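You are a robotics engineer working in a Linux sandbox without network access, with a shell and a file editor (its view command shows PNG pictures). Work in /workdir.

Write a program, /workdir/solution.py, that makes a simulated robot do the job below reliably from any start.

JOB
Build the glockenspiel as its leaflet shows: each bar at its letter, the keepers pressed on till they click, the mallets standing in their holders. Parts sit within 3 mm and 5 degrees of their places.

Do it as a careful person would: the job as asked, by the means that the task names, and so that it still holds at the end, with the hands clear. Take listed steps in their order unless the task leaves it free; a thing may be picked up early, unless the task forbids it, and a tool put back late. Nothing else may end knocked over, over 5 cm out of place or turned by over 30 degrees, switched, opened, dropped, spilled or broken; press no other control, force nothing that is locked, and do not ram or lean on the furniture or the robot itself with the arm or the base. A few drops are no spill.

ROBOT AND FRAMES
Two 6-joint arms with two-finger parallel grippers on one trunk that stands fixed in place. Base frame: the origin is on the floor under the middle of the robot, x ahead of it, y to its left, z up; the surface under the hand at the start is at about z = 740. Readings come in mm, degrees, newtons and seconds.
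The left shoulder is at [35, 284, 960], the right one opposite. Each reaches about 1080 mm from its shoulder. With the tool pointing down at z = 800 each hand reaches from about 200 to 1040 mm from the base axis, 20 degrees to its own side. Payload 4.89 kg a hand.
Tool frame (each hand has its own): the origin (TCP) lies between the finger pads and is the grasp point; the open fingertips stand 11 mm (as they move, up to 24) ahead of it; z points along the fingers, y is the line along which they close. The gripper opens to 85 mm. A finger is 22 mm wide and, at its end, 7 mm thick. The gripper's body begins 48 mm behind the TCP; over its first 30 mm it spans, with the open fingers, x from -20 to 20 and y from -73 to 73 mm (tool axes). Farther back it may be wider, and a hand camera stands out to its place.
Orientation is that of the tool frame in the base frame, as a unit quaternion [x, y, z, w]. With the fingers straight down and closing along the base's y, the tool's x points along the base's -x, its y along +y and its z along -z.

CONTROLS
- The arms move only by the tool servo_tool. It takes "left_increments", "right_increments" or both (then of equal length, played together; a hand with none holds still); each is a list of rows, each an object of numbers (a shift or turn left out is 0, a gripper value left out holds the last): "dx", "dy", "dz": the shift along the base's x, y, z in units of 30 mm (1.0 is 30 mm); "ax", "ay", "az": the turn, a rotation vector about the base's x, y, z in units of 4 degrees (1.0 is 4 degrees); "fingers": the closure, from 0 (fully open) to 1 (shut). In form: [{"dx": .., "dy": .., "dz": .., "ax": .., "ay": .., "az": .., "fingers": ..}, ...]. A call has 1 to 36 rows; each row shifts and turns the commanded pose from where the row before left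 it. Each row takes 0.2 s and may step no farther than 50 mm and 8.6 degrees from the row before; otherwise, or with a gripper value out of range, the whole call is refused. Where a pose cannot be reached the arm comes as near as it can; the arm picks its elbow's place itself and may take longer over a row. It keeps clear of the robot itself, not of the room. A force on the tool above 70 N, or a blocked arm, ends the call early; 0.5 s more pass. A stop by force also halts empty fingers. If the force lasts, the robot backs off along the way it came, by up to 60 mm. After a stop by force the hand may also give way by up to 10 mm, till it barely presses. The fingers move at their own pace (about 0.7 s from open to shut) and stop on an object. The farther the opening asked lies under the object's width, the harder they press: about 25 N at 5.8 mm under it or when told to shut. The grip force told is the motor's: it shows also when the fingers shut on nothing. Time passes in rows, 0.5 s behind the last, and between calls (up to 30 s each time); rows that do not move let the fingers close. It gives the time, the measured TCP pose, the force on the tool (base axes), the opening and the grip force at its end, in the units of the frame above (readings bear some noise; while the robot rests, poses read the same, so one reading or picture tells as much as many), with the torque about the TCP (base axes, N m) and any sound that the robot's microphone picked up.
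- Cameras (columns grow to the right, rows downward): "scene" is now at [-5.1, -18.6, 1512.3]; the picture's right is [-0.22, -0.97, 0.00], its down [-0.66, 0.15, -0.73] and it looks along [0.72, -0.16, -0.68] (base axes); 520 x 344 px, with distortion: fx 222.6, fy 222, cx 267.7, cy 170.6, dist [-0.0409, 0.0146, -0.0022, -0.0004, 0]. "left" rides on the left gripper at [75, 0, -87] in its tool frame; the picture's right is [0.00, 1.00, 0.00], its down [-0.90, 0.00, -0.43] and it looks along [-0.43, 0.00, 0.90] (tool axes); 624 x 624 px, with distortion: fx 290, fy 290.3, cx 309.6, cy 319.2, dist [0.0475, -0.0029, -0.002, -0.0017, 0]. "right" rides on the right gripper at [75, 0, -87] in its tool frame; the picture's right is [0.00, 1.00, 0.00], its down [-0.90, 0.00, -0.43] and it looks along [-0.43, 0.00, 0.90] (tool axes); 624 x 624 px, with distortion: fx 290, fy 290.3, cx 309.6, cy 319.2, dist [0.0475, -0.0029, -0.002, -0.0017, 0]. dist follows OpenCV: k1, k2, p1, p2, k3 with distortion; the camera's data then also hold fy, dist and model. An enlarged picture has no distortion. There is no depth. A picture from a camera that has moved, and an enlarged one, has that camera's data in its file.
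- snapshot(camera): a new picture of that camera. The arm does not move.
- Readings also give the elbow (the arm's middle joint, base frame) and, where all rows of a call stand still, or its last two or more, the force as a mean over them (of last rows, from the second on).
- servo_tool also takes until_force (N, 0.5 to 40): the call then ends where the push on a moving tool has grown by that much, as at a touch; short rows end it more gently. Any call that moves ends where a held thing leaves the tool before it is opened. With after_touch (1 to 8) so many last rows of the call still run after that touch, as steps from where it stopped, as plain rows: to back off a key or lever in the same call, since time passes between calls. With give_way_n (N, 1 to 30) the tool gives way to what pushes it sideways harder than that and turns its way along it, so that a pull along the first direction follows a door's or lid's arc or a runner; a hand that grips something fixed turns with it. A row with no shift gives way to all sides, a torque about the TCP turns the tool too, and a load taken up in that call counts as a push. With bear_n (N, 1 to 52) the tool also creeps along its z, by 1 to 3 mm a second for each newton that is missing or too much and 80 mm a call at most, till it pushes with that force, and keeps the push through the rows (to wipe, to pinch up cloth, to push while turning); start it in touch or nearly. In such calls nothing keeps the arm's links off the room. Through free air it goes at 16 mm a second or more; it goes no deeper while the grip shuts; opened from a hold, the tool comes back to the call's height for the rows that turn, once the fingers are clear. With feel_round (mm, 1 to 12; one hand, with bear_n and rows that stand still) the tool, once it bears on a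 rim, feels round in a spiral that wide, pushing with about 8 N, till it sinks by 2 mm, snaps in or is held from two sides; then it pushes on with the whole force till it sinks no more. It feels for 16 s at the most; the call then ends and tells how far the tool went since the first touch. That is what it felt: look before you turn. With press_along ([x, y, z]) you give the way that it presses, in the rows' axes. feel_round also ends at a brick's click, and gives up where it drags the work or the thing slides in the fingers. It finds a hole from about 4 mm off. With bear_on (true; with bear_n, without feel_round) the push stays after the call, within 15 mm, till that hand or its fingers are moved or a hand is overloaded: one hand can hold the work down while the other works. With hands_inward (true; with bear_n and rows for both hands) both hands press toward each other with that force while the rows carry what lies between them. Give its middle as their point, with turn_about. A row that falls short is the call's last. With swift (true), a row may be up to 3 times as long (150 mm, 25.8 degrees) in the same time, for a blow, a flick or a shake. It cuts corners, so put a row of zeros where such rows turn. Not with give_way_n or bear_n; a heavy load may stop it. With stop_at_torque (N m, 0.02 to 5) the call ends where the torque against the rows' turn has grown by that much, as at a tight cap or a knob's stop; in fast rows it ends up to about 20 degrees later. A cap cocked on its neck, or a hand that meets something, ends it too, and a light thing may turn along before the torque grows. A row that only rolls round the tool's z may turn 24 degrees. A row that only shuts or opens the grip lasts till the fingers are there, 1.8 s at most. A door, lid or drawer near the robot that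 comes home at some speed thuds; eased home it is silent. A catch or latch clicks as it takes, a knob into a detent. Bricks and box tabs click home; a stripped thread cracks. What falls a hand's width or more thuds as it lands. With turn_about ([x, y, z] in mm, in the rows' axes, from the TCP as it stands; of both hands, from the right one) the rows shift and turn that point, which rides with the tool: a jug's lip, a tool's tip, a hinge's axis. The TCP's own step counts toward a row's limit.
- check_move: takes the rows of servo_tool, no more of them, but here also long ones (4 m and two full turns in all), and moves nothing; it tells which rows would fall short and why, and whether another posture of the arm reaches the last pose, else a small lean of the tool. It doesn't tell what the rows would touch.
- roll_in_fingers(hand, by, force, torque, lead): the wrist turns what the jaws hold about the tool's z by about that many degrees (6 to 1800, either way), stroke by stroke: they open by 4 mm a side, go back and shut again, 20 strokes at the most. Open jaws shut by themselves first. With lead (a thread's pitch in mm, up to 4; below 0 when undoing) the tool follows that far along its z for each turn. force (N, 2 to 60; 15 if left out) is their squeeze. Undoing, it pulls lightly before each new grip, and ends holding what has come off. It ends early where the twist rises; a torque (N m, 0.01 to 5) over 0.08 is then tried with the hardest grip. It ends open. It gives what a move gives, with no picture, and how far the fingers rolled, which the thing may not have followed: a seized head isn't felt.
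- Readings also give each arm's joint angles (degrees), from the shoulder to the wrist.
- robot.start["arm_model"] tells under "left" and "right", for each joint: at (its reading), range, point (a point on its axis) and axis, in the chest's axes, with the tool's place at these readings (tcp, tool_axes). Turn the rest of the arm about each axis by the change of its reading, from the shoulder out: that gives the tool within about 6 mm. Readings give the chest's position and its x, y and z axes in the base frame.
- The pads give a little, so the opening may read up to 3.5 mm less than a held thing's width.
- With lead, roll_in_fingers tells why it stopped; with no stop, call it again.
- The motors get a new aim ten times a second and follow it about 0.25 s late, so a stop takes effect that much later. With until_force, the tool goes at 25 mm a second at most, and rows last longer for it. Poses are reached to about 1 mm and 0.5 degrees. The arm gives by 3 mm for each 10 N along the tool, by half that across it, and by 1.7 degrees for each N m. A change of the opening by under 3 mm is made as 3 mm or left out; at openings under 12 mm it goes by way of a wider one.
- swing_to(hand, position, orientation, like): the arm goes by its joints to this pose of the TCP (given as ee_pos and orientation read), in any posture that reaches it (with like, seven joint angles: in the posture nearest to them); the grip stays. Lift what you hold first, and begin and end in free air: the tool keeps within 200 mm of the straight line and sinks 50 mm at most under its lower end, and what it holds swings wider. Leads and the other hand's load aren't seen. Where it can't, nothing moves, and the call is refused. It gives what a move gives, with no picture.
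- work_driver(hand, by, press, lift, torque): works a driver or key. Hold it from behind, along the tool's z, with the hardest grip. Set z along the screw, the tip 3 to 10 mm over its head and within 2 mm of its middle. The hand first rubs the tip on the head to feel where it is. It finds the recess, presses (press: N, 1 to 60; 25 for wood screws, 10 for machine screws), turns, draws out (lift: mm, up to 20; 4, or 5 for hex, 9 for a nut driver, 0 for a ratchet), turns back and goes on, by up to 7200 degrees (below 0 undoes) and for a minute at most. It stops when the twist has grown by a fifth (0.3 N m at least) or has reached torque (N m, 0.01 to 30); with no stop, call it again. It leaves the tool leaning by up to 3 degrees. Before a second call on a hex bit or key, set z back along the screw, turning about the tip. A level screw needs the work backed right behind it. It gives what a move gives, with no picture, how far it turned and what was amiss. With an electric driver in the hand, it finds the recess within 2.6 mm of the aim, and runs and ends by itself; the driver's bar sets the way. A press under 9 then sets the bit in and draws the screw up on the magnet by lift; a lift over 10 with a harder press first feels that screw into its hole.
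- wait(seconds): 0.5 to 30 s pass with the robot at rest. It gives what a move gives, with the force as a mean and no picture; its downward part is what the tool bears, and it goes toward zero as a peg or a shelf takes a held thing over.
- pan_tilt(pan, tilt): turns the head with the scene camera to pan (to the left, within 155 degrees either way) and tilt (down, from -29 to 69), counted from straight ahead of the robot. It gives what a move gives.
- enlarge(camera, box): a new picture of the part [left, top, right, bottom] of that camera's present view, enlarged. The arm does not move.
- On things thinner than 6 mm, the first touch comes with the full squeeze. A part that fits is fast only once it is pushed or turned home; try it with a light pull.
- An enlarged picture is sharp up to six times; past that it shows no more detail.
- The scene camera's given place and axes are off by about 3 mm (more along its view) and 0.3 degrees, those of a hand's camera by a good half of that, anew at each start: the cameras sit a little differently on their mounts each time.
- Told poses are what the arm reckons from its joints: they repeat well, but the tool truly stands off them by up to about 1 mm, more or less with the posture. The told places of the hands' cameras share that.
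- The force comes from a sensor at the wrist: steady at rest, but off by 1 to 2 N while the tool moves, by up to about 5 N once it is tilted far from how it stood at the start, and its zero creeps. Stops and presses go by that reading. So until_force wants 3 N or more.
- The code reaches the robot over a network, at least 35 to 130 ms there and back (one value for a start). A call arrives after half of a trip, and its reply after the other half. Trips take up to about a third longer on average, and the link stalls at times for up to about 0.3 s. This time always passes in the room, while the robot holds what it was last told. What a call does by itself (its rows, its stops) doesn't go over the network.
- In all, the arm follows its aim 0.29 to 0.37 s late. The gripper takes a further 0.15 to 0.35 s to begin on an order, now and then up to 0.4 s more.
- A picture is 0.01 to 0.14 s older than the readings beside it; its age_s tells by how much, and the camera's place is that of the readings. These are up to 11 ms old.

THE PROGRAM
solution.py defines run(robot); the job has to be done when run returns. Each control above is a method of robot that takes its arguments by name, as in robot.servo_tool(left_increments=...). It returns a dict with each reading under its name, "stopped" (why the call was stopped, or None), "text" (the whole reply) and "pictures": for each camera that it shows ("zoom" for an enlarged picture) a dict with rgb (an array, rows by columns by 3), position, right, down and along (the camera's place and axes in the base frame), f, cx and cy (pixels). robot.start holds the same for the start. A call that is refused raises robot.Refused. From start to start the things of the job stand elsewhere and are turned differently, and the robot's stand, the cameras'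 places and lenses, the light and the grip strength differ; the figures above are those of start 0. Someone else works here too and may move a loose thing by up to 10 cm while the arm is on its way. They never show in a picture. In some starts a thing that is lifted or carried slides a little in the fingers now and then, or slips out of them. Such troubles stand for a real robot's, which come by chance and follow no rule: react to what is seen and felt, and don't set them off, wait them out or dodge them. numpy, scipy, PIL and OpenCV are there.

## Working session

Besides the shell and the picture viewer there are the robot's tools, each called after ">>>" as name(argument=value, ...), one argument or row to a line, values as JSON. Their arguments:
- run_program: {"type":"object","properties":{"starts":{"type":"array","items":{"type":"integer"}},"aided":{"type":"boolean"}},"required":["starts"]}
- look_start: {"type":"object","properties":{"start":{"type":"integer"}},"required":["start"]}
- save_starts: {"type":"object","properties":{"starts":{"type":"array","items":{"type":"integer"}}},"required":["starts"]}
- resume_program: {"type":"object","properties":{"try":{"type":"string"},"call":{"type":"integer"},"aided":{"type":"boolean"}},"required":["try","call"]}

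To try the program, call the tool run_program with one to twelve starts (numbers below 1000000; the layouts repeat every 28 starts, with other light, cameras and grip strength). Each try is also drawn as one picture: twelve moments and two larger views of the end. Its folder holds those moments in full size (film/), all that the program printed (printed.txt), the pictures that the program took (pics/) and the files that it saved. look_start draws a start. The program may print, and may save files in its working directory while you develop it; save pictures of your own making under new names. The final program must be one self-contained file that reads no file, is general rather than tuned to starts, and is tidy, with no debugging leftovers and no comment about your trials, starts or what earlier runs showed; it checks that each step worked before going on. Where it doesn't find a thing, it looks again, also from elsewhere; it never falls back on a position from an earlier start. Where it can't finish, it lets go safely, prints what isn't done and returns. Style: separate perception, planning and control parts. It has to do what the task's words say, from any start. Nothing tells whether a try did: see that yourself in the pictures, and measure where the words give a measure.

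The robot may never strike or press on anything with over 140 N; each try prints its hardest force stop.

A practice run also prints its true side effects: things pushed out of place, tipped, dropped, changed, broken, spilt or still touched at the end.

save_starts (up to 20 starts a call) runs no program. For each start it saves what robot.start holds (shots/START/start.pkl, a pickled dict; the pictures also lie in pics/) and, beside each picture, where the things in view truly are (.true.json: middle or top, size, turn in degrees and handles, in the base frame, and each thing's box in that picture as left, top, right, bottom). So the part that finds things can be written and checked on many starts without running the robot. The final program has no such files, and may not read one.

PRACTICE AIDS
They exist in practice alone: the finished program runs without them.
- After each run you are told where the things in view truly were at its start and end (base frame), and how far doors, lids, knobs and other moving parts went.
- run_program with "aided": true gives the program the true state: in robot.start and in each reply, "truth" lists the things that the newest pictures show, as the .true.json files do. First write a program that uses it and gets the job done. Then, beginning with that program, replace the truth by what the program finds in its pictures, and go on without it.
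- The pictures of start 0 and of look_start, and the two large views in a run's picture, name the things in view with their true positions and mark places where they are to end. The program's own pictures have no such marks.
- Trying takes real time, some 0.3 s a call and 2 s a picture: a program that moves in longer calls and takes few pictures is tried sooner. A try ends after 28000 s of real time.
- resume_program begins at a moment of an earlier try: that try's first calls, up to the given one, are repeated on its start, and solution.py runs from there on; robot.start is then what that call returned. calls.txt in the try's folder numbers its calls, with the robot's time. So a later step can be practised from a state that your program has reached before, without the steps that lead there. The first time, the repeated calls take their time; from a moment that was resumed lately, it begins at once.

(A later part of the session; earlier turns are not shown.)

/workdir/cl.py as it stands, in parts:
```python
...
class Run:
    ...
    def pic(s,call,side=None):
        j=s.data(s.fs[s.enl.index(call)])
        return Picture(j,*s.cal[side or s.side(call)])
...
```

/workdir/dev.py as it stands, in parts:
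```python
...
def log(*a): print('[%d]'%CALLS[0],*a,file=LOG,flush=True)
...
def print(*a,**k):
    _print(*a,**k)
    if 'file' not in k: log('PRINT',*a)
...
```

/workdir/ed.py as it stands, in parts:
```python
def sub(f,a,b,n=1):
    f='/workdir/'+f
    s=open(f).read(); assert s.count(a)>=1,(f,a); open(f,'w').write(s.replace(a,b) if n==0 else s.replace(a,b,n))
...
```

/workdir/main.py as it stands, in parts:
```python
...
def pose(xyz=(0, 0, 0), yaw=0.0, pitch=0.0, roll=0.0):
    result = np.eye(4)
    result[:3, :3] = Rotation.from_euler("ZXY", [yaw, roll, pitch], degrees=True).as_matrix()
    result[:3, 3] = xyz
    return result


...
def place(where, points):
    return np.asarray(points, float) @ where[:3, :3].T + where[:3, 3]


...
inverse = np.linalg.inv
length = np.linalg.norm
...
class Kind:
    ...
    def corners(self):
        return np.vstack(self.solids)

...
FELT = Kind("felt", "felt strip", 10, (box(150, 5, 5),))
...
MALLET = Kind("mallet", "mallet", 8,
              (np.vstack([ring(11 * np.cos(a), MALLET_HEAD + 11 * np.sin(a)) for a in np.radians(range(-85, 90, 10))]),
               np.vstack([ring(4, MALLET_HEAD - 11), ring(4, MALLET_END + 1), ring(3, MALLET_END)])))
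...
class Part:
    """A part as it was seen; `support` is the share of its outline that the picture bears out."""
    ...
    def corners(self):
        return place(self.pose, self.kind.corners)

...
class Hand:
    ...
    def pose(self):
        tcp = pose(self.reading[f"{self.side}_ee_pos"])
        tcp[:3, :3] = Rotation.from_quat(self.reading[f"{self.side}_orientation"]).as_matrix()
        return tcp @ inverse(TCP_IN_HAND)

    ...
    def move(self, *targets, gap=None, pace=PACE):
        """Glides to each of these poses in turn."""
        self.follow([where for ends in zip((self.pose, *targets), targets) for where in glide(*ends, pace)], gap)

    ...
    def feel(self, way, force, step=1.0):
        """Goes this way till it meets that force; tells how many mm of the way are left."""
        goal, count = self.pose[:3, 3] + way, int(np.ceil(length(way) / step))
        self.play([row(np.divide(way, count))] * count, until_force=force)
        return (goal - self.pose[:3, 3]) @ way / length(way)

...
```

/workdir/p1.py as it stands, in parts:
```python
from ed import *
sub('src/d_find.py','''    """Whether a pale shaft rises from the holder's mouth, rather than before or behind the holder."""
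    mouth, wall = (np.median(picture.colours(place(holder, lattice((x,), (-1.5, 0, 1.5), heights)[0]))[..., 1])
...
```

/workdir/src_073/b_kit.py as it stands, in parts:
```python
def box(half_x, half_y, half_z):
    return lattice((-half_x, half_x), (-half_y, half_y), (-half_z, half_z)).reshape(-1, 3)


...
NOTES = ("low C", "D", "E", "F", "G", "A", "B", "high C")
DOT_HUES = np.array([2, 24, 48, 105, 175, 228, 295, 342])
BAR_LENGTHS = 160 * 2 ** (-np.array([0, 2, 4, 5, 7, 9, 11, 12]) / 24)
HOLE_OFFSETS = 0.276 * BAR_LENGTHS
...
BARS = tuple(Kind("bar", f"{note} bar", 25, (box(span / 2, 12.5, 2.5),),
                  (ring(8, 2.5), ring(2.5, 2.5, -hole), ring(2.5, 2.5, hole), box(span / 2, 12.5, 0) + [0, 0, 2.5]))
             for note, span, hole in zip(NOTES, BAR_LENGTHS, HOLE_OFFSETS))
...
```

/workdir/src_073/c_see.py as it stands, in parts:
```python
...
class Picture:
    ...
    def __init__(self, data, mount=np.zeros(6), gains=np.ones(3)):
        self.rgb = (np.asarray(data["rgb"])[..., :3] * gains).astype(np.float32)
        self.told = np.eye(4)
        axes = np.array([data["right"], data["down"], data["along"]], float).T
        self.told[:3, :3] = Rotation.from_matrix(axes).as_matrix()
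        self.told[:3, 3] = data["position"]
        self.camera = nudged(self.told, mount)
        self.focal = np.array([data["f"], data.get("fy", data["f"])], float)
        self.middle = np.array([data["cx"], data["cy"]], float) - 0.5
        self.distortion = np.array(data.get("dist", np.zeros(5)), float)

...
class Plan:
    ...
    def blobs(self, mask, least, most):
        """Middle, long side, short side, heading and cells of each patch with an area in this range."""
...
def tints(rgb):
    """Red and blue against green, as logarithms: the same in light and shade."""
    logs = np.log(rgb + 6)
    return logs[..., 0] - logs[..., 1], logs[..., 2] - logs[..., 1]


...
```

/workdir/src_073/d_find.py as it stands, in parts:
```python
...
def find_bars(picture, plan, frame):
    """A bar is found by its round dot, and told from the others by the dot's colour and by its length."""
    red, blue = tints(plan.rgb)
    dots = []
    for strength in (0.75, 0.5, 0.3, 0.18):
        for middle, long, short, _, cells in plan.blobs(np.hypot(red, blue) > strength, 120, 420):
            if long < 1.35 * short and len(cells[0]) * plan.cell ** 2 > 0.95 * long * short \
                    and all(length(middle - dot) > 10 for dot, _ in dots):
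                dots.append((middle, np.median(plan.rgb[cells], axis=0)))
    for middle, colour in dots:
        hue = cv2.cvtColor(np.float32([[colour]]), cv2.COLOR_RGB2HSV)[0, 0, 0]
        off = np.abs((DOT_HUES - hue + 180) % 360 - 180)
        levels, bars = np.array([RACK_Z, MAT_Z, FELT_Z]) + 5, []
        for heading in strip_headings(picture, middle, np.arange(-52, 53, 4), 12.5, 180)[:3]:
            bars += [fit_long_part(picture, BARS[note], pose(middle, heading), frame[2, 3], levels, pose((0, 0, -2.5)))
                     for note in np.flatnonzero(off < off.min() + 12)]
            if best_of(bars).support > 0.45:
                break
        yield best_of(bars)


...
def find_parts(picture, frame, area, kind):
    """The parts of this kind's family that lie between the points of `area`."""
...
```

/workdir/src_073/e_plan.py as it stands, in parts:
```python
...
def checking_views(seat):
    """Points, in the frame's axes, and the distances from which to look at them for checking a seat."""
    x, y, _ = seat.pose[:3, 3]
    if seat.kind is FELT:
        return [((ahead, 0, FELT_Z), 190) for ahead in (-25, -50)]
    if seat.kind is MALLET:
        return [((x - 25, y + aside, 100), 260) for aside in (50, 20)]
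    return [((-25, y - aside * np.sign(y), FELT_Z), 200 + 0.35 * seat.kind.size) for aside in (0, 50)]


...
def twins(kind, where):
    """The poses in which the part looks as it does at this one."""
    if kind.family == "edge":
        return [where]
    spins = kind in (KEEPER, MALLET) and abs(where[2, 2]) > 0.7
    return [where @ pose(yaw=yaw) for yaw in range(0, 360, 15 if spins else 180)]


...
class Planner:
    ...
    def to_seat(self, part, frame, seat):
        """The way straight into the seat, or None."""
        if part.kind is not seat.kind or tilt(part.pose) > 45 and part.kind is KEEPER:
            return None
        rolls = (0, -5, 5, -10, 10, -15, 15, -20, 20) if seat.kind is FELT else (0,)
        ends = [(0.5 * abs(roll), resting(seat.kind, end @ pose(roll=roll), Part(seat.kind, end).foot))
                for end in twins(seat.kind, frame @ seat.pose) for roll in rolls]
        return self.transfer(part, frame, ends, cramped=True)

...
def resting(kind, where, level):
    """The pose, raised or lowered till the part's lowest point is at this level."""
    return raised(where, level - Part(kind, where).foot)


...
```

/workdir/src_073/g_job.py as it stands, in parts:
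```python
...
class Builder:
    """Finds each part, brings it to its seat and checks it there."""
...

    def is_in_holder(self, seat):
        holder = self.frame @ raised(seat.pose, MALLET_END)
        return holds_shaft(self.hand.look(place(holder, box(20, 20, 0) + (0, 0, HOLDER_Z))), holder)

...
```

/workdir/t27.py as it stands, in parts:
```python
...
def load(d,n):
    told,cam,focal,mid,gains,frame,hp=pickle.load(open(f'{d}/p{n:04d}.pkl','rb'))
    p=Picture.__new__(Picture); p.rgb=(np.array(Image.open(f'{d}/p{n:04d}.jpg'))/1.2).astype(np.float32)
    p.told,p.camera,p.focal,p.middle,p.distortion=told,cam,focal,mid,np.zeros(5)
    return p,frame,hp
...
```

View /workdir/v/a.png

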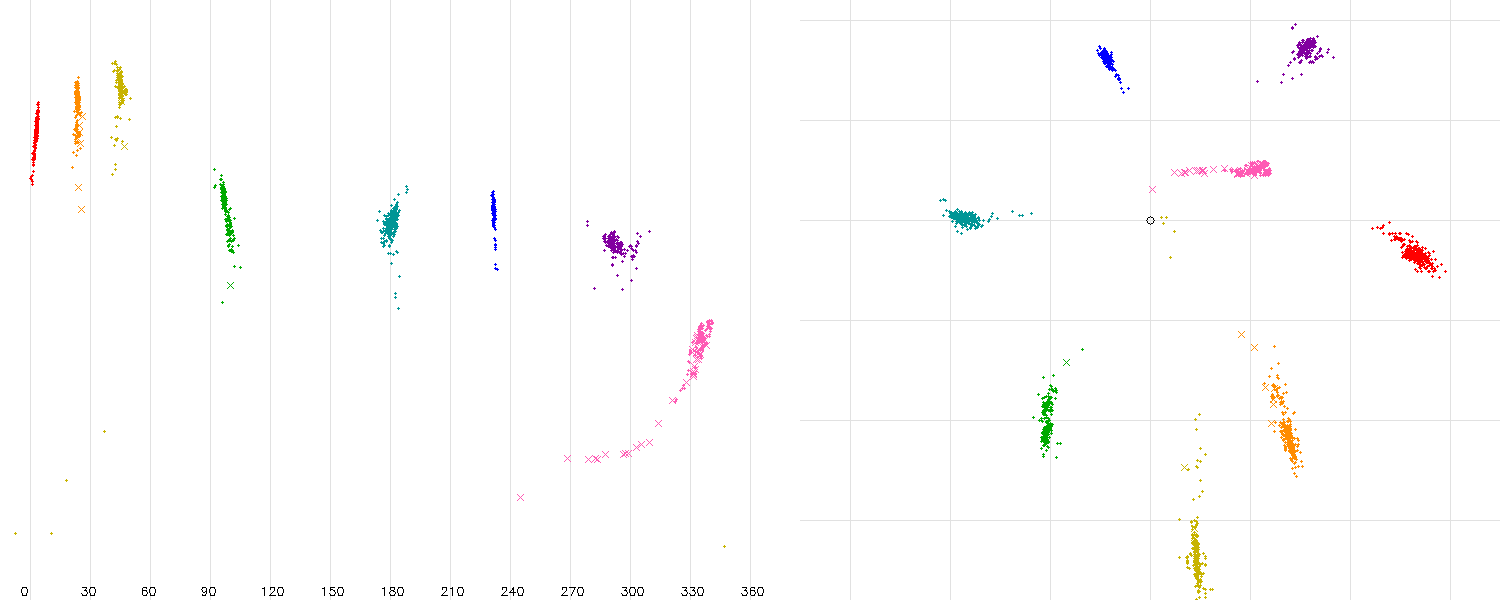

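```bash
cd /workdir && cat > p2.py <<'EOF'
from ed import *
sub('src/b_kit.py','DOT_HUES = np.array([2, 24, 48, 105, 175, 228, 295, 342])\n',
'''DOT_TINTS = np.array([[1.33, -0.17], [0.68, -1.05], [0.23, -1.6], [-0.52, -0.98],
                      [-0.92, 0.0], [-0.22, 0.8], [0.78, 0.85], [0.45, 0.25]])
''')
sub('src/c_see.py','''.astype(np.float32)
        self.told''','''.astype(np.float32)
        self.white = 255 * gains
        self.told''')
sub('src/d_find.py','''    red, blue = tints(plan.rgb)
    dots = []
    for strength in (0.75, 0.5, 0.3, 0.18):
        for middle, long, short, _, cells in plan.blobs(np.hypot(red, blue) > strength, 120, 420):''',
'''    coloured = np.hypot(*tints(plan.rgb)) * np.any(plan.rgb < 0.93 * picture.white, axis=2)
    dots = []
    for strength in (0.75, 0.5, 0.3, 0.18):
        for middle, long, short, _, cells in plan.blobs(coloured > strength, 120, 420):''')
sub('src/d_find.py','''        hue = cv2.cvtColor(np.float32([[colour]]), cv2.COLOR_RGB2HSV)[0, 0, 0]
        off = np.abs((DOT_HUES - hue + 180) % 360 - 180)
''','''        off = np.min([length(DOT_TINTS * fade - tints(colour), axis=1) for fade in np.linspace(0.6, 1.1, 6)], axis=0)
''')
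sub('src/d_find.py','off.min() + 12)','off.min() + 0.15)')
EOF
python3 p2.py; python3 mk.py; sed -i 's/^    p.told,p.camera/    p.white=255*gains; p.told,p.camera/' t27.py
cat > t38.py <<'EOF'
from cl import *
import collections
res=pickle.load(open('dots.pkl','rb')); C=collections.Counter()
for run,c,k,w,raw,g,s in res:
    off=np.min([length(DOT_TINTS*f-tints(raw*g),axis=1) for f in np.linspace(0.6,1.1,6)],axis=0)
    C[(k,tuple(np.flatnonzero(off<off.min()+0.15)))]+=1
print(sorted(C.items()))
r=Run('073_start130')
for c in (108,110,173,223,225,285,287,289,297):
    p=r.pic(c,'right'); area=box(100,100,0)+(879,-501,r.frame[2,3])
    print(c,[(q.kind.name,q.middle.round(),round(q.support,2)) for q in find_parts(p,r.frame,area,BARS[0]) if length(q.middle[:2]-(879,-501))<20])
EOF
python3 t38.py | sed 's/np.int64//g; s/np.float64//g'; ls shots | head -3; grep -l "Planner(" t*.py | head
```

```text
[((0, ((0),)), 310), ((1, ((1),)), 277), ((2, ((2),)), 241), ((2, ((7),)), 5), ((3, ((3),)), 241), ((4, ((4),)), 295), ((5, ((5),)), 194), ((6, ((6),)), 201), ((7, ((5), (7))), 1), ((7, ((7),)), 184)]
108 [('high C bar', array([ 879., -503.,  758.]), (0.72))]
110 [('high C bar', array([ 878., -503.,  758.]), (0.78))]
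173 [('high C bar', array([ 878., -503.,  758.]), (0.82))]
223 [('high C bar', array([ 878., -503.,  758.]), (0.68))]
225 [('high C bar', array([ 878., -503.,  758.]), (0.85))]
285 [('high C bar', array([ 878., -503.,  758.]), (0.71))]
287 [('high C bar', array([ 878., -503.,  758.]), (0.85))]
289 [('high C bar', array([ 878., -504.,  757.]), (0.5))]
297 [('high C bar', array([ 878., -504.,  755.]), (0.73))]
0
1
10
t14.py
t27.py
```

```bash
cd /workdir && sed -n 1,25p t14.py | cut -c1-200; grep -h "take" runs/049_start1{00,01,02,03,04,05}/log.txt | grep -i felt | cut -c1-200 | head -12; sed -n 1,200p dev.py | cut -c1-220
```

```text
from t9 import *
import time,warnings
warnings.simplefilter('ignore')
np.set_printoptions(precision=0,suppress=True,linewidth=200)
class H: pass
KINDS=[m.FELT,*m.BARS,m.KEEPER,m.MALLET,*m.ON_EDGE.values()]
for a in sys.argv[1:]:
    if '_start' in a:
        run=a; st=pickle.load(open(f'runs/{run}/start.pkl','rb')); hands=[]
        for s in ('right','left'):
            h=H(); h.side=s; h.reach=m.Reach(st['arm_model'][s],np.array(st['chest position'])); hands.append(h)
        continue
    c,x,y=map(int,a.split(','))
    sc=max(k for k in [int(f.split('_')[-1][:-4]) for f in glob.glob(f'runs/{run}/state_*.pkl')] if k<=c)
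    S=pickle.load(open(f'runs/{run}/state_{sc}.pkl','rb')); seat=m.SEATS[S['filled']]
    p=P(run,c); X=m.place(p.frame,(x,y,0)); loc=lambda w:np.r_[m.place(m.inverse(p.frame),w[:3,3]),m.angles(m.inverse(p.frame)@w)]
    r=seat.kind.size/2+25; t=time.time()
    qs=m.find_parts(p,p.frame,m.box(r,r,0)+X,seat.kind)
    q0=min([q for q in qs if q.kind is seat.kind],key=lambda q:m.length(q.middle-X)); q=m.grounded(q0,p.frame[2,3]); t1=time.time()
    loose=[m.Part(KINDS[k],w) for k,w,_ in S['loose'] if KINDS[k] is not seat.kind]+[o for o in qs if o is not q0]
    pl=m.Planner(hands,loose,list(m.SEATS[:S['filled']]))
    mv=pl.to_seat(q,p.frame,seat); what='seat'
    if not mv: mv=pl.to_spot(q,p.frame,seat,m.free_spots(seat.kind,p.frame,S['slots'],loose)); what='spot'
    print(run,c,seat.name,loc(q.pose),'%.2f'%q.support,what,mv and (mv.hand.side,round(mv.cost),round(float(mv.slack),1),str(mv.hold[:3,3]),str(loc(mv.start@mv.hold)),str(loc(mv.end@mv.hold))),'%.1f+%
[32]   fit take felt strip s0.64 [-127.7   -18.58   -7.84   90.02   -0.01   -0.  ] d [ 0.   -0.11  0.21 -0.   -0.01  0.03] off 0.2
[68]   fit take felt strip s0.63 [-164.7   -18.98   -7.93   89.99    0.02   -0.  ] d [-0.   -0.45  0.12 -0.    0.02  0.03] off 0.5
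[32]   fit take felt strip s0.58 [-127.91  -18.36   -8.24   90.03    0.11   -0.  ] d [-0.   -0.37 -0.17 -0.    0.11  0.06] off 0.5
[49]   fit take felt strip s0.62 [-164.53  -18.68   -8.02   90.01    0.06   -0.  ] d [-0.   -0.01 -0.02 -0.    0.06  0.02] off 0.2
[32]   fit take felt strip s0.48 [-164.6   -18.33   -7.76  -89.98   -0.02   -0.  ] d [ 0.   -0.45  0.29 -0.   -0.02  0.06] off 0.6
[55]   fit take felt strip s0.61 [-131.    -41.54   -7.75  -87.82   -0.02   -0.  ] d [ 0.   -0.06  0.27 -0.   -0.02 -0.01] off 0.3
[32]   fit take felt strip s0.56 [-128.7   -39.48   -8.14  -84.61    0.09   -0.  ] d [-0.   -0.12 -0.12 -0.    0.09  0.05] off 0.3
[52]   fit take felt strip s0.59 [-164.52  -18.43   -7.9    90.      0.01    0.  ] d [-0.   -0.2   0.17  0.    0.01 -0.05] off 0.4
[32]   fit take felt strip s0.46 [-127.5   -15.15   -7.98  -90.05    0.06    0.  ] d [-0.    0.09  0.01  0.    0.06 -0.03] off 0.2
[182]   fit take felt strip s0.54 [-128.53  -15.39   -7.82  -90.21   -0.01    0.  ] d [ 0.    0.27  0.26  0.   -0.01 -0.08] off 0.5
[207]   fit take felt strip s0.48 [-164.78  -17.73   -7.89  -90.03    0.02    0.  ] d [-0.   -0.01  0.16  0.    0.02 -0.05] off 0.2
[32]   fit take felt strip s0.60 [-127.57  -18.62   -7.65  -90.05   -0.05   -0.  ] d [ 0.    0.53  0.4  -0.   -0.05  0.01] off 0.7
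import pickle, sys, os, traceback
from PIL import Image
np.set_printoptions(precision=2,suppress=True,linewidth=250)
def show(p): return np.r_[p[:3,3],angles(p)]
LOG=open('log.txt','w'); CALLS=[0]; B=[None]; NP=[0]
def log(*a): print('[%d]'%CALLS[0],*a,file=LOG,flush=True)
def loc(p):
    import warnings
    with warnings.catch_warnings():
        warnings.simplefilter('ignore'); return show(inverse(B[0].frame)@p)
class Proxy:
    def __init__(s,r): s.r=r; s.start=r.start; s.Refused=r.Refused
    def __getattr__(s,n):
        f=getattr(s.r,n)
        def g(**k):
            rep=f(**k); CALLS[0]+=1
            if n!='servo_tool' and 'heard' in rep['text']: log('     ',n,[l for l in rep['text'].split('\n') if 'heard' in l])
            if n=='servo_tool':
                side='left' if 'left_increments' in k else 'right'; rows=k[side+'_increments']
                opts={a:b for a,b in k.items() if 'increments' not in a and a!='press_along'}
                extra=[l for l in rep['text'].split('\n') if l and not l.startswith(('t:','left_','right_','chest','head','right joints','left joints'))]
                if opts or extra or (len(rows)==1 and 'fingers' in rows[0]):
                    h=B[0].hands[side]; h.reading=rep
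                    log('    ',side[0],len(rows),opts,loc(h.pose),'F',h.force,'T',np.array(rep[side+'_ft_torque'])*10,'gap',h.gap,rep[side+'_gripper_force'],' | '.join(extra)[:330])
            return rep
        return g
def overlay(part,tag,guess=None):
    p=part.picture; im=np.clip(p.rgb*1.2,0,255).astype(np.uint8).copy()
    for w,c in ((guess,(255,0,255)),(part.pose,(0,255,0))):
        if w is None: continue
        for u in p.pixels(place(w,outline(p,part.kind,w)[0])): cv2.circle(im,(int(round(u[0])),int(round(u[1]))),1,c,-1)
    cv2.putText(im,'%d %s %.2f'%(CALLS[0],tag,part.support),(5,22),0,0.7,(255,255,0),2)
    Image.fromarray(im).save('o%04d_%s.jpg'%(CALLS[0],tag),quality=85)
_fit=fit_part
def fit_part(picture,kind,guess,spread,reach=4.0):
    part=_fit(picture,kind,guess,spread,reach); who=sys._getframe(1).f_code.co_name
    if who in ('take','carry','sits','grounded','fit_held'):
        d=inverse(guess)@part.pose
        log('  fit',who,kind.name,'s%.2f'%part.support,loc(part.pose),'d',np.r_[d[:3,3],Rotation.from_matrix(d[:3,:3]).as_rotvec(degrees=True)],'off %.1f'%offset(part,guess))
        overlay(part,who,guess)
    return part
_fme=fit_mallet_end
def fit_mallet_end(picture,guess):
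    part=_fme(picture,guess); d=inverse(guess)@part.pose
    log('  fit end s%.2f'%part.support,loc(part.pose),'d',np.r_[d[:3,3],Rotation.from_matrix(d[:3,:3]).as_rotvec(degrees=True)],'tip',loc(part.pose@pose((0,0,MALLET_END)))[:3])
    overlay(replace(part,kind=MALLET_FOOT),'end',guess); return part
_hs=holds_shaft
def holds_shaft(picture,holder):
    r=_hs(picture,holder)
    log('  shaft',r,[float(np.median(picture.colours(place(holder, lattice((x,), (-1.5, 0, 1.5), heights)[0]))[..., 1])) for x, heights in ((-2, HOLDER_Z + np.arange(-1, 2)), (-11, np.arange(14, 25)))]); return r
_sits=sits
def sits(picture,kind,where):
    r=_sits(picture,kind,where)
    if kind is FELT: log('  sits',r,np.array([np.median(np.add(*tints(Plan(picture, where @ pose((a, 0, 5)), h, 2, 0.25).rgb))) for a,h in ((0,146),(-151.5,.25),(151.5,.25),(-150.5,.25),(150.5,.25))]))
    return r
_ffs=fit_from_side
def fit_from_side(picture,kind,guess):
    part=_ffs(picture,kind,guess); log('  side s%.2f'%part.support,loc(guess),'->',loc(part.pose)); overlay(part,'side',guess); return part
def wrap(name,before=None,after=None):
    f=getattr(Builder,name)
    def g(s,*a,**k):
        if before: before(s,*a)
        r=f(s,*a,**k)
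        if after: after(s,r,*a)
        return r
    setattr(Builder,name,g)
_init=Builder.__init__
def init(s,robot):
    B[0]=s; st=dict(globals().get('START',robot.start)); st.pop('truth',None)
    st['pictures']={k:{**v,'rgb':np.zeros((*np.shape(v['rgb'])[:2],1),np.uint8)[:,:,:0]} for k,v in st['pictures'].items()}
    pickle.dump(st,open('start.pkl','wb')); _init(s,Proxy(robot))
Builder.__init__=init
def save(s,seat):
    log('SEAT',seat.name,'t',s.hand.reading['t'])
    pickle.dump(dict(frame=s.frame,loose=[(KINDS.index(p.kind),p.pose,p.support) for p in s.loose],slots=s.rack_slots,filled=len(s.filled),hand=s.hand.side,
        cal={k:(h.mount,h.gains) for k,h in s.hands.items()}),open('state_%d.pkl'%CALLS[0],'wb'))
KINDS=[FELT,*BARS,KEEPER,MALLET,*ON_EDGE.values()]
wrap('fill',save)
wrap('ease_upright',lambda s,h,l: log('  ease',place(inverse(s.frame),h),l))
_ho=head_offset
def head_offset(p,h):
    r=_ho(p,h); log('   head',r); return r
wrap('take',lambda s,m,*a: log('  take',m.hand.side,'cost %.0f'%m.cost,loc(m.start@m.hold),'->',loc(m.end@m.hold)))
wrap('calibrate_camera',None,lambda s,r,h: log('cal',h.side,h.mount,h.gains,show(s.frame)))
wrap('track',None,lambda s,r,*a: log('  track',r,show(s.frame)[:4]))
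wrap('examine',None,lambda s,r,h: log('  examine',h.kind.name,loc(h.pose)[:3],'s%.2f'%h.support,'->',r and loc(r.pose)))
_print=print
def print(*a,**k):
    _print(*a,**k)
    if 'file' not in k: log('PRINT',*a)
_move=Hand.move
def mv(s,*a,**k):
    _move(s,*a,**k)
    lag=s.pose[:3,3]-s.reach.drawn_in(a[-1])[:3,3]
    if length(lag)>2.5 and sys._getframe(1).f_code.co_name!='release': log('     lag',lag,'spare %.0f %.0f'%(s.reach.spare(a[-1]),s.reach.spare(s.pose)),s.reading[s.side+'_joint angles'])
Hand.move=mv
_look=Hand.look
def lk(s,pts):
    p=_look(s,pts); Image.fromarray(np.clip(p.rgb*1.2,0,255).astype(np.uint8)).save('p%04d.jpg'%CALLS[0],quality=85)
    pickle.dump((p.told,p.camera,p.focal,p.middle,s.gains,B[0].frame,s.pose),open('p%04d.pkl'%CALLS[0],'wb')); return p
Hand.look=lk
```

```bash
cd /workdir && for d in runs/049_*; do echo $d $(grep -m1 "cal right" $d/log.txt | sed 's/.*\] \[//' | cut -c1-16) $(grep -m1 "  take" $d/log.txt | sed 's/.*take//; s/\[.*->//'); done; sed -n '/SEAT far felt/,/SEAT near felt/p' runs/049_start102/log.txt | cut -c1-210 | head -24
```

```text
runs/049_start100 942.26 -95.71 76 right cost 27 [ 48.83 0.01 25.88 87.22 -0. -20. ]
runs/049_start101 939.4 -96.12 76 right cost 25 [ 48.83 0.01 25.88 87.22 -0. -20. ]
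runs/049_start102 942.03 -196.75 right cost 19 [ 48.87 0.01 25.61 -92.78 0. 15. ]
runs/049_start103 889.78 -96. 76 right cost 14 [ 48.91 0. 25.28 -92.78 0. 10. ]
runs/049_start104 891.59 -94.55 76 right cost 14 [ 48.91 0. 25.28 -92.78 0. 10. ]
runs/049_start105 939.85 -243.83 right cost 15 [ 48.91 0. 25.28 -92.78 0. 10. ]
runs/049_start106 891.59 -196.74 right cost 9 [ 49. 0. 24.5 -92.78 0. 0. ]
runs/049_start107 940.42 -194.28 right cost 19 [ 48.87 0.01 25.61 -92.78 0. 15. ]
runs/049_start108 941.57 -96.38 76 right cost 26 [ 48.83 0.01 25.88 87.22 0. -20. ]
runs/049_start109 892.03 -194.51 right cost 9 [ 48.96 0. 24.91 -92.78 0. 5. ]
runs/049_start110 940.96 -143.47 right cost 22 [ 48.87 0.01 25.61 87.22 -0. -15. ]
runs/049_start111 890.79 -246.75 right cost 4 [49. 0. 24.5 87.22 0. 0. ]
[26] SEAT far felt strip t 63.5
[30]   fit grounded felt strip s0.78 [-164.16  -18.33   -8.05   89.96   -0.     -0.  ] d [ 0.79 -0.02 -0.05 -0.   -0.   -0.12] off 0.8
[30]   examine felt strip [-163.85  -16.26   -8.89] s0.78 -> [-164.16  -18.33   -8.05   89.96   -0.     -0.  ]
[30]   take right cost 19 [-164.16  -18.33   -7.55  -90.04    0.      0.  ] -> [ 48.87   0.01  25.61 -92.78   0.    15.  ]
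[32]   fit take felt strip s0.48 [-164.6   -18.33   -7.76  -89.98   -0.02   -0.  ] d [ 0.   -0.45  0.29 -0.   -0.02  0.06] off 0.6
[33]      r 15 {'until_force': 5} [-163.74  -18.56   -7.17  -89.79   -0.08    0.08] F [ 0.1 -0.2  0.2] T [0.3 0.1 0.2] gap 16.8 0.0 
[35]      r 1 {} [-164.94  -18.86   -7.07  -89.79   -0.08    0.08] F [-0.1 -0.6  0.3] T [ 1.  -0.5  0. ] gap 8.0 42.1 
[36]      r 4 {'until_force': 12} [-165.14  -18.96    8.63  -89.79   -0.08    0.08] F [ 0.5  0.1 -0.9] T [-0.1  0.7 -0.1] gap 8.0 41.8 
[38]   track True [ 942.28 -197.16  760.4     0.09]
[39]   fit fit_held felt strip s0.30 [-84.76   0.81  69.08 -92.32   0.13  15.02] d [-0.    0.67 -0.05 -0.02  0.12  0.33] off 1.6
[43]      r 10 {'until_force': 7} [ 47.73  -0.74  27.41 -93.02  -0.02  15.03] F [1.1 0.7 0.1] T [-0.9  1.5 -0.2] gap 8.0 41.8 stopped in row 10 (right hand): the force on the tool changed by as much as was aske
[46]      r 10 {'until_force': 7} [ 47.87   0.23  26.42 -92.93  -0.11  15.13] F [-0.7  0.1  6.6] T [-1.   1.4 -0.1] gap 8.0 42.1 
[47]      r 1 {} [ 47.81   0.23  26.4  -92.93  -0.12  14.97] F [0.9 0.5 0. ] T [-0.7  1.3 -0.3] gap 16.8 0.0 
[50]   track True [ 942.44 -196.87  760.94    0.08]
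[51] SEAT near felt strip t 103.2
```

```bash
cd /workdir && cat > p3.py <<'EOF'
from ed import *
sub('src/e_plan.py','''        ends = [(0.5 * abs(roll), resting(seat.kind, end @ pose(roll=roll), Part(seat.kind, end).foot))
                for end in twins(seat.kind, frame @ seat.pose) for roll in rolls]
''','''        foot = pose((0, 0, seat.kind.corners[:, 2].min()))
        ends = [(0.5 * abs(roll), resting(seat.kind, end @ foot @ pose(roll=roll) @ inverse(foot), (end @ foot)[2, 3]))
                for end in twins(seat.kind, frame @ seat.pose) for roll in rolls]
''')
sub('src/g_job.py','''    def is_in_holder(self, seat):''','''    def work_in(self, seat):
        """Slides the felt against its channel's ends and near wall, so that no edge of it stays on a rim."""
        along = (self.frame @ seat.pose)[:3, 0]
        for way in (5 * along, -10 * along, -2 * self.frame[:3, 0]):
            self.hand.feel(way, 4)
            self.hand.feel((0, 0, -4), 6)

    def is_in_holder(self, seat):''')
sub('src/g_job.py','''        if seat.kind is MALLET:
            self.planner.balls.append(place(seat.pose''','''        if seat.kind is FELT:
            self.work_in(seat)
        if seat.kind is MALLET:
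            self.planner.balls.append(place(seat.pose''')
EOF
python3 p3.py; cat > e12.py <<'EOF'
import random
TRIES=2
SEATS=SEATS[:2]
Builder.straighten_mallets=lambda s: None
_mh=Builder.measure_hold
RND=[None]; DONE=set()
def mh(s,move):
    _mh(s,move)
    if RND[0] is None: RND[0]=random.Random(int(s.frame[0,3]*1000))
    if len(s.filled) not in DONE:
        DONE.add(len(s.filled))
        a,b=RND[0].choice((-3.5,-2,0,2,3.5)),RND[0].choice((-1,0,1,1.5))
        w=move.end[:3,:3].T@(s.frame[:3,:3]@(b,a,0)); move.hold=pose(w)@move.hold; log('DEV along',a,'far',b)
Builder.measure_hold=mh
EOF
python3 mk.py e12.py
```

```text
(no output)
```

>>> run_program(
  starts=[126,128,129],
  aided=true,
)

```text
start 126: the program ran to its end; ended at 153 s after 84 calls; force stops 0; side effects: none; picture: runs/074_start126/film.png
truly, at the start (base frame, mm): felt strip middle [813.0, -114.0, 753.0], turned -90.0 degrees; mallet middle [702.0, -93.0, 761.0], turned 0.0 degrees; felt strip middle [776.0, -114.0, 753.0], turned -90.0 degrees; mallet middle [737.0, -125.0, 761.0], turned 180.0 degrees; low c note bar middle [879.0, 173.0, 758.0], turned 0.0 degrees; d note bar middle [936.0, -401.0, 758.0], turned 0.0 degrees; e note bar middle [993.0, 173.0, 758.0], turned 0.0 degrees; f note bar middle [822.0, -401.0, 758.0], turned 0.0 degrees; g note bar middle [822.0, 173.0, 758.0], turned 0.0 degrees; a note bar middle [993.0, -401.0, 758.0], turned 0.0 degrees; b note bar middle [936.0, 173.0, 758.0], turned 0.0 degrees; high c note bar middle [879.0, -401.0, 758.0], turned 0.0 degrees; rubber keeper middle [742.0, 14.0, 755.0], turned 49.0 degrees; rubber keeper middle [745.0, -258.0, 755.0], turned -129.0 degrees; rubber keeper middle [712.0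, 112.0, 755.0], turned -79.0 degrees; rubber keeper middle [724.0, -346.0, 755.0], turned 153.0 degrees
truly, at the end (base frame, mm): felt strip middle [990.0, -97.0, 785.0], turned -93.0 degrees; mallet middle [702.0, -93.0, 761.0], turned 0.0 degrees; felt strip middle [891.0, -96.0, 785.0], turned -87.0 degrees; mallet middle [737.0, -125.0, 761.0], turned 180.0 degrees; low c note bar middle [879.0, 173.0, 758.0], turned 0.0 degrees; d note bar middle [936.0, -401.0, 758.0], turned 0.0 degrees; e note bar middle [993.0, 173.0, 758.0], turned 0.0 degrees; f note bar middle [822.0, -401.0, 758.0], turned 0.0 degrees; g note bar middle [822.0, 173.0, 758.0], turned 0.0 degrees; a note bar middle [993.0, -401.0, 758.0], turned 0.0 degrees; b note bar middle [936.0, 173.0, 758.0], turned 0.0 degrees; high c note bar middle [879.0, -401.0, 758.0], turned 0.0 degrees; rubber keeper middle [742.0, 14.0, 755.0], turned 49.0 degrees; rubber keeper middle [745.0, -258.0, 755.0], turned -129.0 degrees; rubber keeper middle [712.0, 112.0, 755.0], turned -79.0 degrees; rubber keeper middle [724.0, -346.0, 755.0], turned 153.0 degrees
The glockenspiel is built.

start 128: the program ran to its end; ended at 154 s after 82 calls; force stops 0; side effects: none; picture: runs/074_start128/film.png
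truly, at the start (base frame, mm): felt strip middle [813.0, -114.0, 753.0], turned -90.0 degrees; mallet middle [702.0, -93.0, 761.0], turned 0.0 degrees; felt strip middle [776.0, -114.0, 753.0], turned -90.0 degrees; mallet middle [737.0, -125.0, 761.0], turned 180.0 degrees; low c note bar middle [879.0, 173.0, 758.0], turned 0.0 degrees; d note bar middle [936.0, -401.0, 758.0], turned 0.0 degrees; e note bar middle [993.0, 173.0, 758.0], turned 0.0 degrees; f note bar middle [822.0, -401.0, 758.0], turned 0.0 degrees; g note bar middle [822.0, 173.0, 758.0], turned 0.0 degrees; a note bar middle [993.0, -401.0, 758.0], turned 0.0 degrees; b note bar middle [936.0, 173.0, 758.0], turned 0.0 degrees; high c note bar middle [879.0, -401.0, 758.0], turned 0.0 degrees; rubber keeper middle [750.0, 48.0, 755.0], turned -124.0 degrees; rubber keeper middle [756.0, -296.0, 755.0], turned -48.0 degrees; rubber keeper middle [769.0, 78.0, 755.0], turned -89.0 degrees; rubber keeper middle [707.0, -354.0, 755.0], turned -176.0 degrees
truly, at the end (base frame, mm): felt strip middle [990.0, -97.0, 785.0], turned -93.0 degrees; mallet middle [702.0, -93.0, 761.0], turned 0.0 degrees; felt strip middle [891.0, -96.0, 785.0], turned -87.0 degrees; mallet middle [737.0, -125.0, 761.0], turned 180.0 degrees; low c note bar middle [879.0, 173.0, 758.0], turned 0.0 degrees; d note bar middle [936.0, -401.0, 758.0], turned 0.0 degrees; e note bar middle [993.0, 173.0, 758.0], turned 0.0 degrees; f note bar middle [822.0, -401.0, 758.0], turned 0.0 degrees; g note bar middle [822.0, 173.0, 758.0], turned 0.0 degrees; a note bar middle [993.0, -401.0, 758.0], turned 0.0 degrees; b note bar middle [936.0, 173.0, 758.0], turned 0.0 degrees; high c note bar middle [879.0, -401.0,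 758.0], turned 0.0 degrees; rubber keeper middle [756.0, -296.0, 755.0], turned -48.0 degrees; rubber keeper middle [707.0, -354.0, 755.0], turned -176.0 degrees; rubber keeper middle [788.0, 201.0, 755.0], turned -14.0 degrees; rubber keeper middle [750.0, -390.0, 755.0], turned 129.0 degrees
The glockenspiel is built.

start 129: the program ran to its end; ended at 176 s after 99 calls; force stops 0; side effects: none; picture: runs/074_start129/film.png
truly, at the start (base frame, mm): felt strip middle [813.0, -114.0, 753.0], turned -90.0 degrees; mallet middle [702.0, -93.0, 761.0], turned 0.0 degrees; felt strip middle [776.0, -114.0, 753.0], turned -90.0 degrees; mallet middle [737.0, -125.0, 761.0], turned 180.0 degrees; low c note bar middle [879.0, 173.0, 758.0], turned 0.0 degrees; d note bar middle [936.0, -401.0, 758.0], turned 0.0 degrees; e note bar middle [993.0, 173.0, 758.0], turned 0.0 degrees; f note bar middle [822.0, -401.0, 758.0], turned 0.0 degrees; g note bar middle [822.0, 173.0, 758.0], turned 0.0 degrees; a note bar middle [993.0, -401.0, 758.0], turned 0.0 degrees; b note bar middle [936.0, 173.0, 758.0], turned 0.0 degrees; high c note bar middle [879.0, -401.0, 758.0], turned 0.0 degrees; rubber keeper middle [745.0, 20.0, 755.0], turned 92.0 degrees; rubber keeper middle [739.0, -282.0, 755.0], turned 67.0 degrees; rubber keeper middle [730.0, 99.0, 755.0], turned 29.0 degrees; rubber keeper middle [698.0, -369.0, 755.0], turned 47.0 degrees
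truly, at the end (base frame, mm): felt strip middle [990.0, -95.0, 785.0], turned -93.0 degrees; mallet middle [702.0, -93.0, 761.0], turned 0.0 degrees; felt strip middle [891.0, -96.0, 785.0], turned -87.0 degrees; mallet middle [737.0, -125.0, 761.0], turned 180.0 degrees; low c note bar middle [879.0, 173.0, 758.0], turned 0.0 degrees; d note bar middle [936.0, -401.0, 758.0], turned 0.0 degrees; e note bar middle [993.0, 173.0, 758.0], turned 0.0 degrees; f note bar middle [822.0, -401.0, 758.0], turned 0.0 degrees; g note bar middle [822.0, 173.0, 758.0], turned 0.0 degrees; a note bar middle [993.0, -401.0, 758.0], turned 0.0 degrees; b note bar middle [936.0, 173.0, 758.0], turned 0.0 degrees; high c note bar middle [879.0, -401.0, 758.0], turned 0.0 degrees; rubber keeper middle [745.0, 20.0, 755.0], turned 92.0 degrees; rubber keeper middle [739.0, -282.0, 755.0], turned 67.0 degrees; rubber keeper middle [730.0, 99.0, 755.0], turned 29.0 degrees; rubber keeper middle [698.0, -369.0, 755.0], turned 47.0 degrees
The glockenspiel is built.
```

```bash
cd /workdir && cat > fl.sh <<'EOF'
for d in "$@"; do echo $d; awk '/DEV/{p=1} /SEAT/{p=0} p' $d/log.txt | grep -E "DEV|until|sits|track|PRINT" | sed -E "s/ T \[.*gap/ g/; s/stopped in row ([0-9]+).*/STOP \1/; s/\{'until_force': ([0-9]+)\}/u\1/; s/ +/ /g" | cut -c1-110; done
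EOF
bash fl.sh runs/074_start126 runs/074_start129
```

```text
runs/074_start126
[39] DEV along 3.5 far -1
[45] r 10 u12 [ 46.6 3.95 27.01 87.03 -0.68 -19.69] F [-2.4 -0.1 5.8] g 8.1 41.7 
[46] r 5 u4 [ 46.83 4.42 27.12 87.13 -0.59 -19.79] F [-0.9 0.8 0.9] g 8.1 42.0 STOP 4
[47] r 4 u6 [ 46.83 4.32 27.12 87.13 -0.59 -19.79] F [-0.8 0.3 1.1] g 8.1 42.3 STOP 4
[48] r 10 u4 [ 46.33 -0.57 27.22 87.21 -0.57 -19.78] F [-1.3 0.7 0.1] g 8.1 41.6 STOP 8
[49] r 4 u6 [ 46.59 -0.47 25.84 87.21 -0.08 -19.96] F [-0.7 0.8 4.8] g 8.1 42.2 
[50] r 2 u4 [ 46.52 -0.45 25.89 87.16 0.06 -20.3 ] F [-1.1 0. 4.3] g 8.1 41.2 STOP 2
[51] r 4 u6 [ 46.38 -0.48 26.04 87.13 -0.1 -19.95] F [-0.6 0.9 1.8] g 8.1 41.3 STOP 4
[55] track True [941.26 -97.84 760.55 -0.04]
[56] sits True [0.76 0.38 0.02 0.54 0.03]
[68] DEV along 0 far 1
[72] r 10 u12 [-47.96 -0.09 23.8 92.92 0.16 0. ] F [0. 0.6 2.3] g 8.1 42.0 
[73] r 5 u4 [-47.76 0.41 23.8 92.92 0.16 0. ] F [0.3 1.8 2.2] g 8.1 41.9 STOP 3
[74] r 4 u6 [-47.86 0.21 23.8 92.92 0.16 0. ] F [0. 0.8 0.9] g 8.1 42.0 STOP 4
[75] r 10 u4 [-48.36 -1.09 23.9 93.01 0.16 0. ] F [-0.1 1.5 0.1] g 8.1 41.8 STOP 4
[76] r 4 u6 [-48.36 -0.99 23.7 93.01 0.16 0. ] F [-0.3 0.9 1. ] g 8.1 42.3 STOP 4
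[77] r 2 u4 [-50.26 -0.59 23.8 92.76 0.16 0. ] F [ 0.3 -0.1 0.5] g 8.1 41.7 
[78] r 4 u6 [-50.16 -0.59 23.8 92.76 0.16 0. ] F [0. 0.2 1. ] g 8.1 41.8 STOP 4
[82] track True [941.23 -97.88 760.49 -0.04]
[83] sits True [0.91 0.32 0.23 0.44 0.26]
[83] PRINT The glockenspiel is built.
runs/074_start129
[40] DEV along 0 far 1
[43] r 10 u12 [ 48.95 0.55 26.46 -93.15 0.28 20.29] F [-0.1 1.4 4.7] g 8.0 37.0 
[44] r 5 u4 [ 49.37 1.2 26.57 -93.22 0.21 20.36] F [0.9 1.3 0.8] g 8.0 37.2 STOP 5
[45] r 4 u6 [ 49.4 1.14 26.18 -93.23 0.3 20.44] F [-0.2 0.8 6.1] g 8.0 36.5 
[46] r 10 u4 [ 49.3 1.14 26.58 -93.23 0.3 20.44] F [0.9 1.7 1.5] g 8.0 36.9 STOP 4
[47] r 4 u6 [ 49.24 1.11 26.09 -93.14 0.2 20.53] F [-0.3 1.3 6.6] g 8.0 36.9 
[48] r 2 u4 [ 48.97 1.1 26.54 -93.23 0.22 20.87] F [0.1 1.8 1.9] g 8.0 36.7 STOP 2
[49] r 4 u6 [ 48.96 1.07 26.08 -93.21 0.15 21.11] F [-1.1 1.7 5.7] g 8.0 37.2 
[53] track True [939.81 -94.89 760.63 0.21]
[54] sits True [0.76 0.34 0.16 0.38 0.42]
[65] DEV along 2 far -1
[69] r 10 u12 [-48.41 2.61 27.14 -87.11 1.05 0.27] F [0.3 2. 7.6] g 8.0 36.9 
[73] r 10 u12 [-48.93 4.01 27.24 -87.6 0.32 0.17] F [-1.5 0. 8.1] g 8.0 36.8 
[77] r 10 u12 [-48.54 2.31 27.54 -87.76 0.32 0.17] F [-2.3 -1.1 8.1] g 8.0 36.7 
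[82] r 10 u12 [-48.83 4.31 27.14 -87.76 0.32 0.17] F [-2.1 -0.6 7.8] g 8.0 37.3 
[87] r 10 u12 [-48.94 -0.19 25.34 -87.76 -0.17 0.16] F [-0.9 1. 3.9] g 8.0 36.8 
[88] r 6 u4 [-48.6 1.24 25.24 -87.76 -0.09 0.24] F [-0.2 1.3 3.6] g 8.0 37.0 STOP 6
[89] r 4 u6 [-48.77 0.74 25.34 -87.76 -0.08 0.08] F [ 0. -0.3 1.3] g 8.0 37.0 STOP 3
[90] r 11 u4 [-49.04 0.07 25.44 -87.6 -0. 0.16] F [0.5 0.8 0.6] g 8.0 36.8 STOP 5
[91] r 4 u6 [-49.04 0.07 25.24 -87.6 -0. 0.16] F [-0.3 0. 0.9] g 8.0 36.8 STOP 4
[92] r 2 u4 [-49.48 0.11 25.44 -87.44 0.08 0.08] F [3.8 1.5 0.5] g 8.0 35.9 
[93] r 4 u6 [-49.44 0.07 25.04 -87.44 -0. 0.16] F [2.4 0.6 6.2] g 8.0 37.3 
[97] track True [939.47 -94.54 760.81 0.14]
[98] sits True [0.9 0.35 0.2 0.55 0.19]
[98] PRINT The glockenspiel is built.
```

```bash
cd /workdir && cat > p4.py <<'EOF'
from ed import *
sub('src/g_job.py','''        along = (self.frame @ seat.pose)[:3, 0]
        for way in (5 * along, -10 * along, -2 * self.frame[:3, 0]):
            self.hand.feel(way, 4)
            self.hand.feel((0, 0, -4), 6)
''','''        along, down = (self.frame @ seat.pose)[:3, 0], np.array([0, 0, -8])
        for way in (down, 6 * along, down, -11 * along, down, -3 * self.frame[:3, 0], down):
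            self.hand.feel(way, 4)
''')
EOF
python3 p4.py; sed -i 's/choice((-1,0,1,1.5))/choice((-1,1,1.5,2))/; s/(-3.5,-2,0,2,3.5)/(-3.5,-2,-2,0,2,2,3.5)/' e12.py; python3 mk.py e12.py
```

```text
(no output)
```

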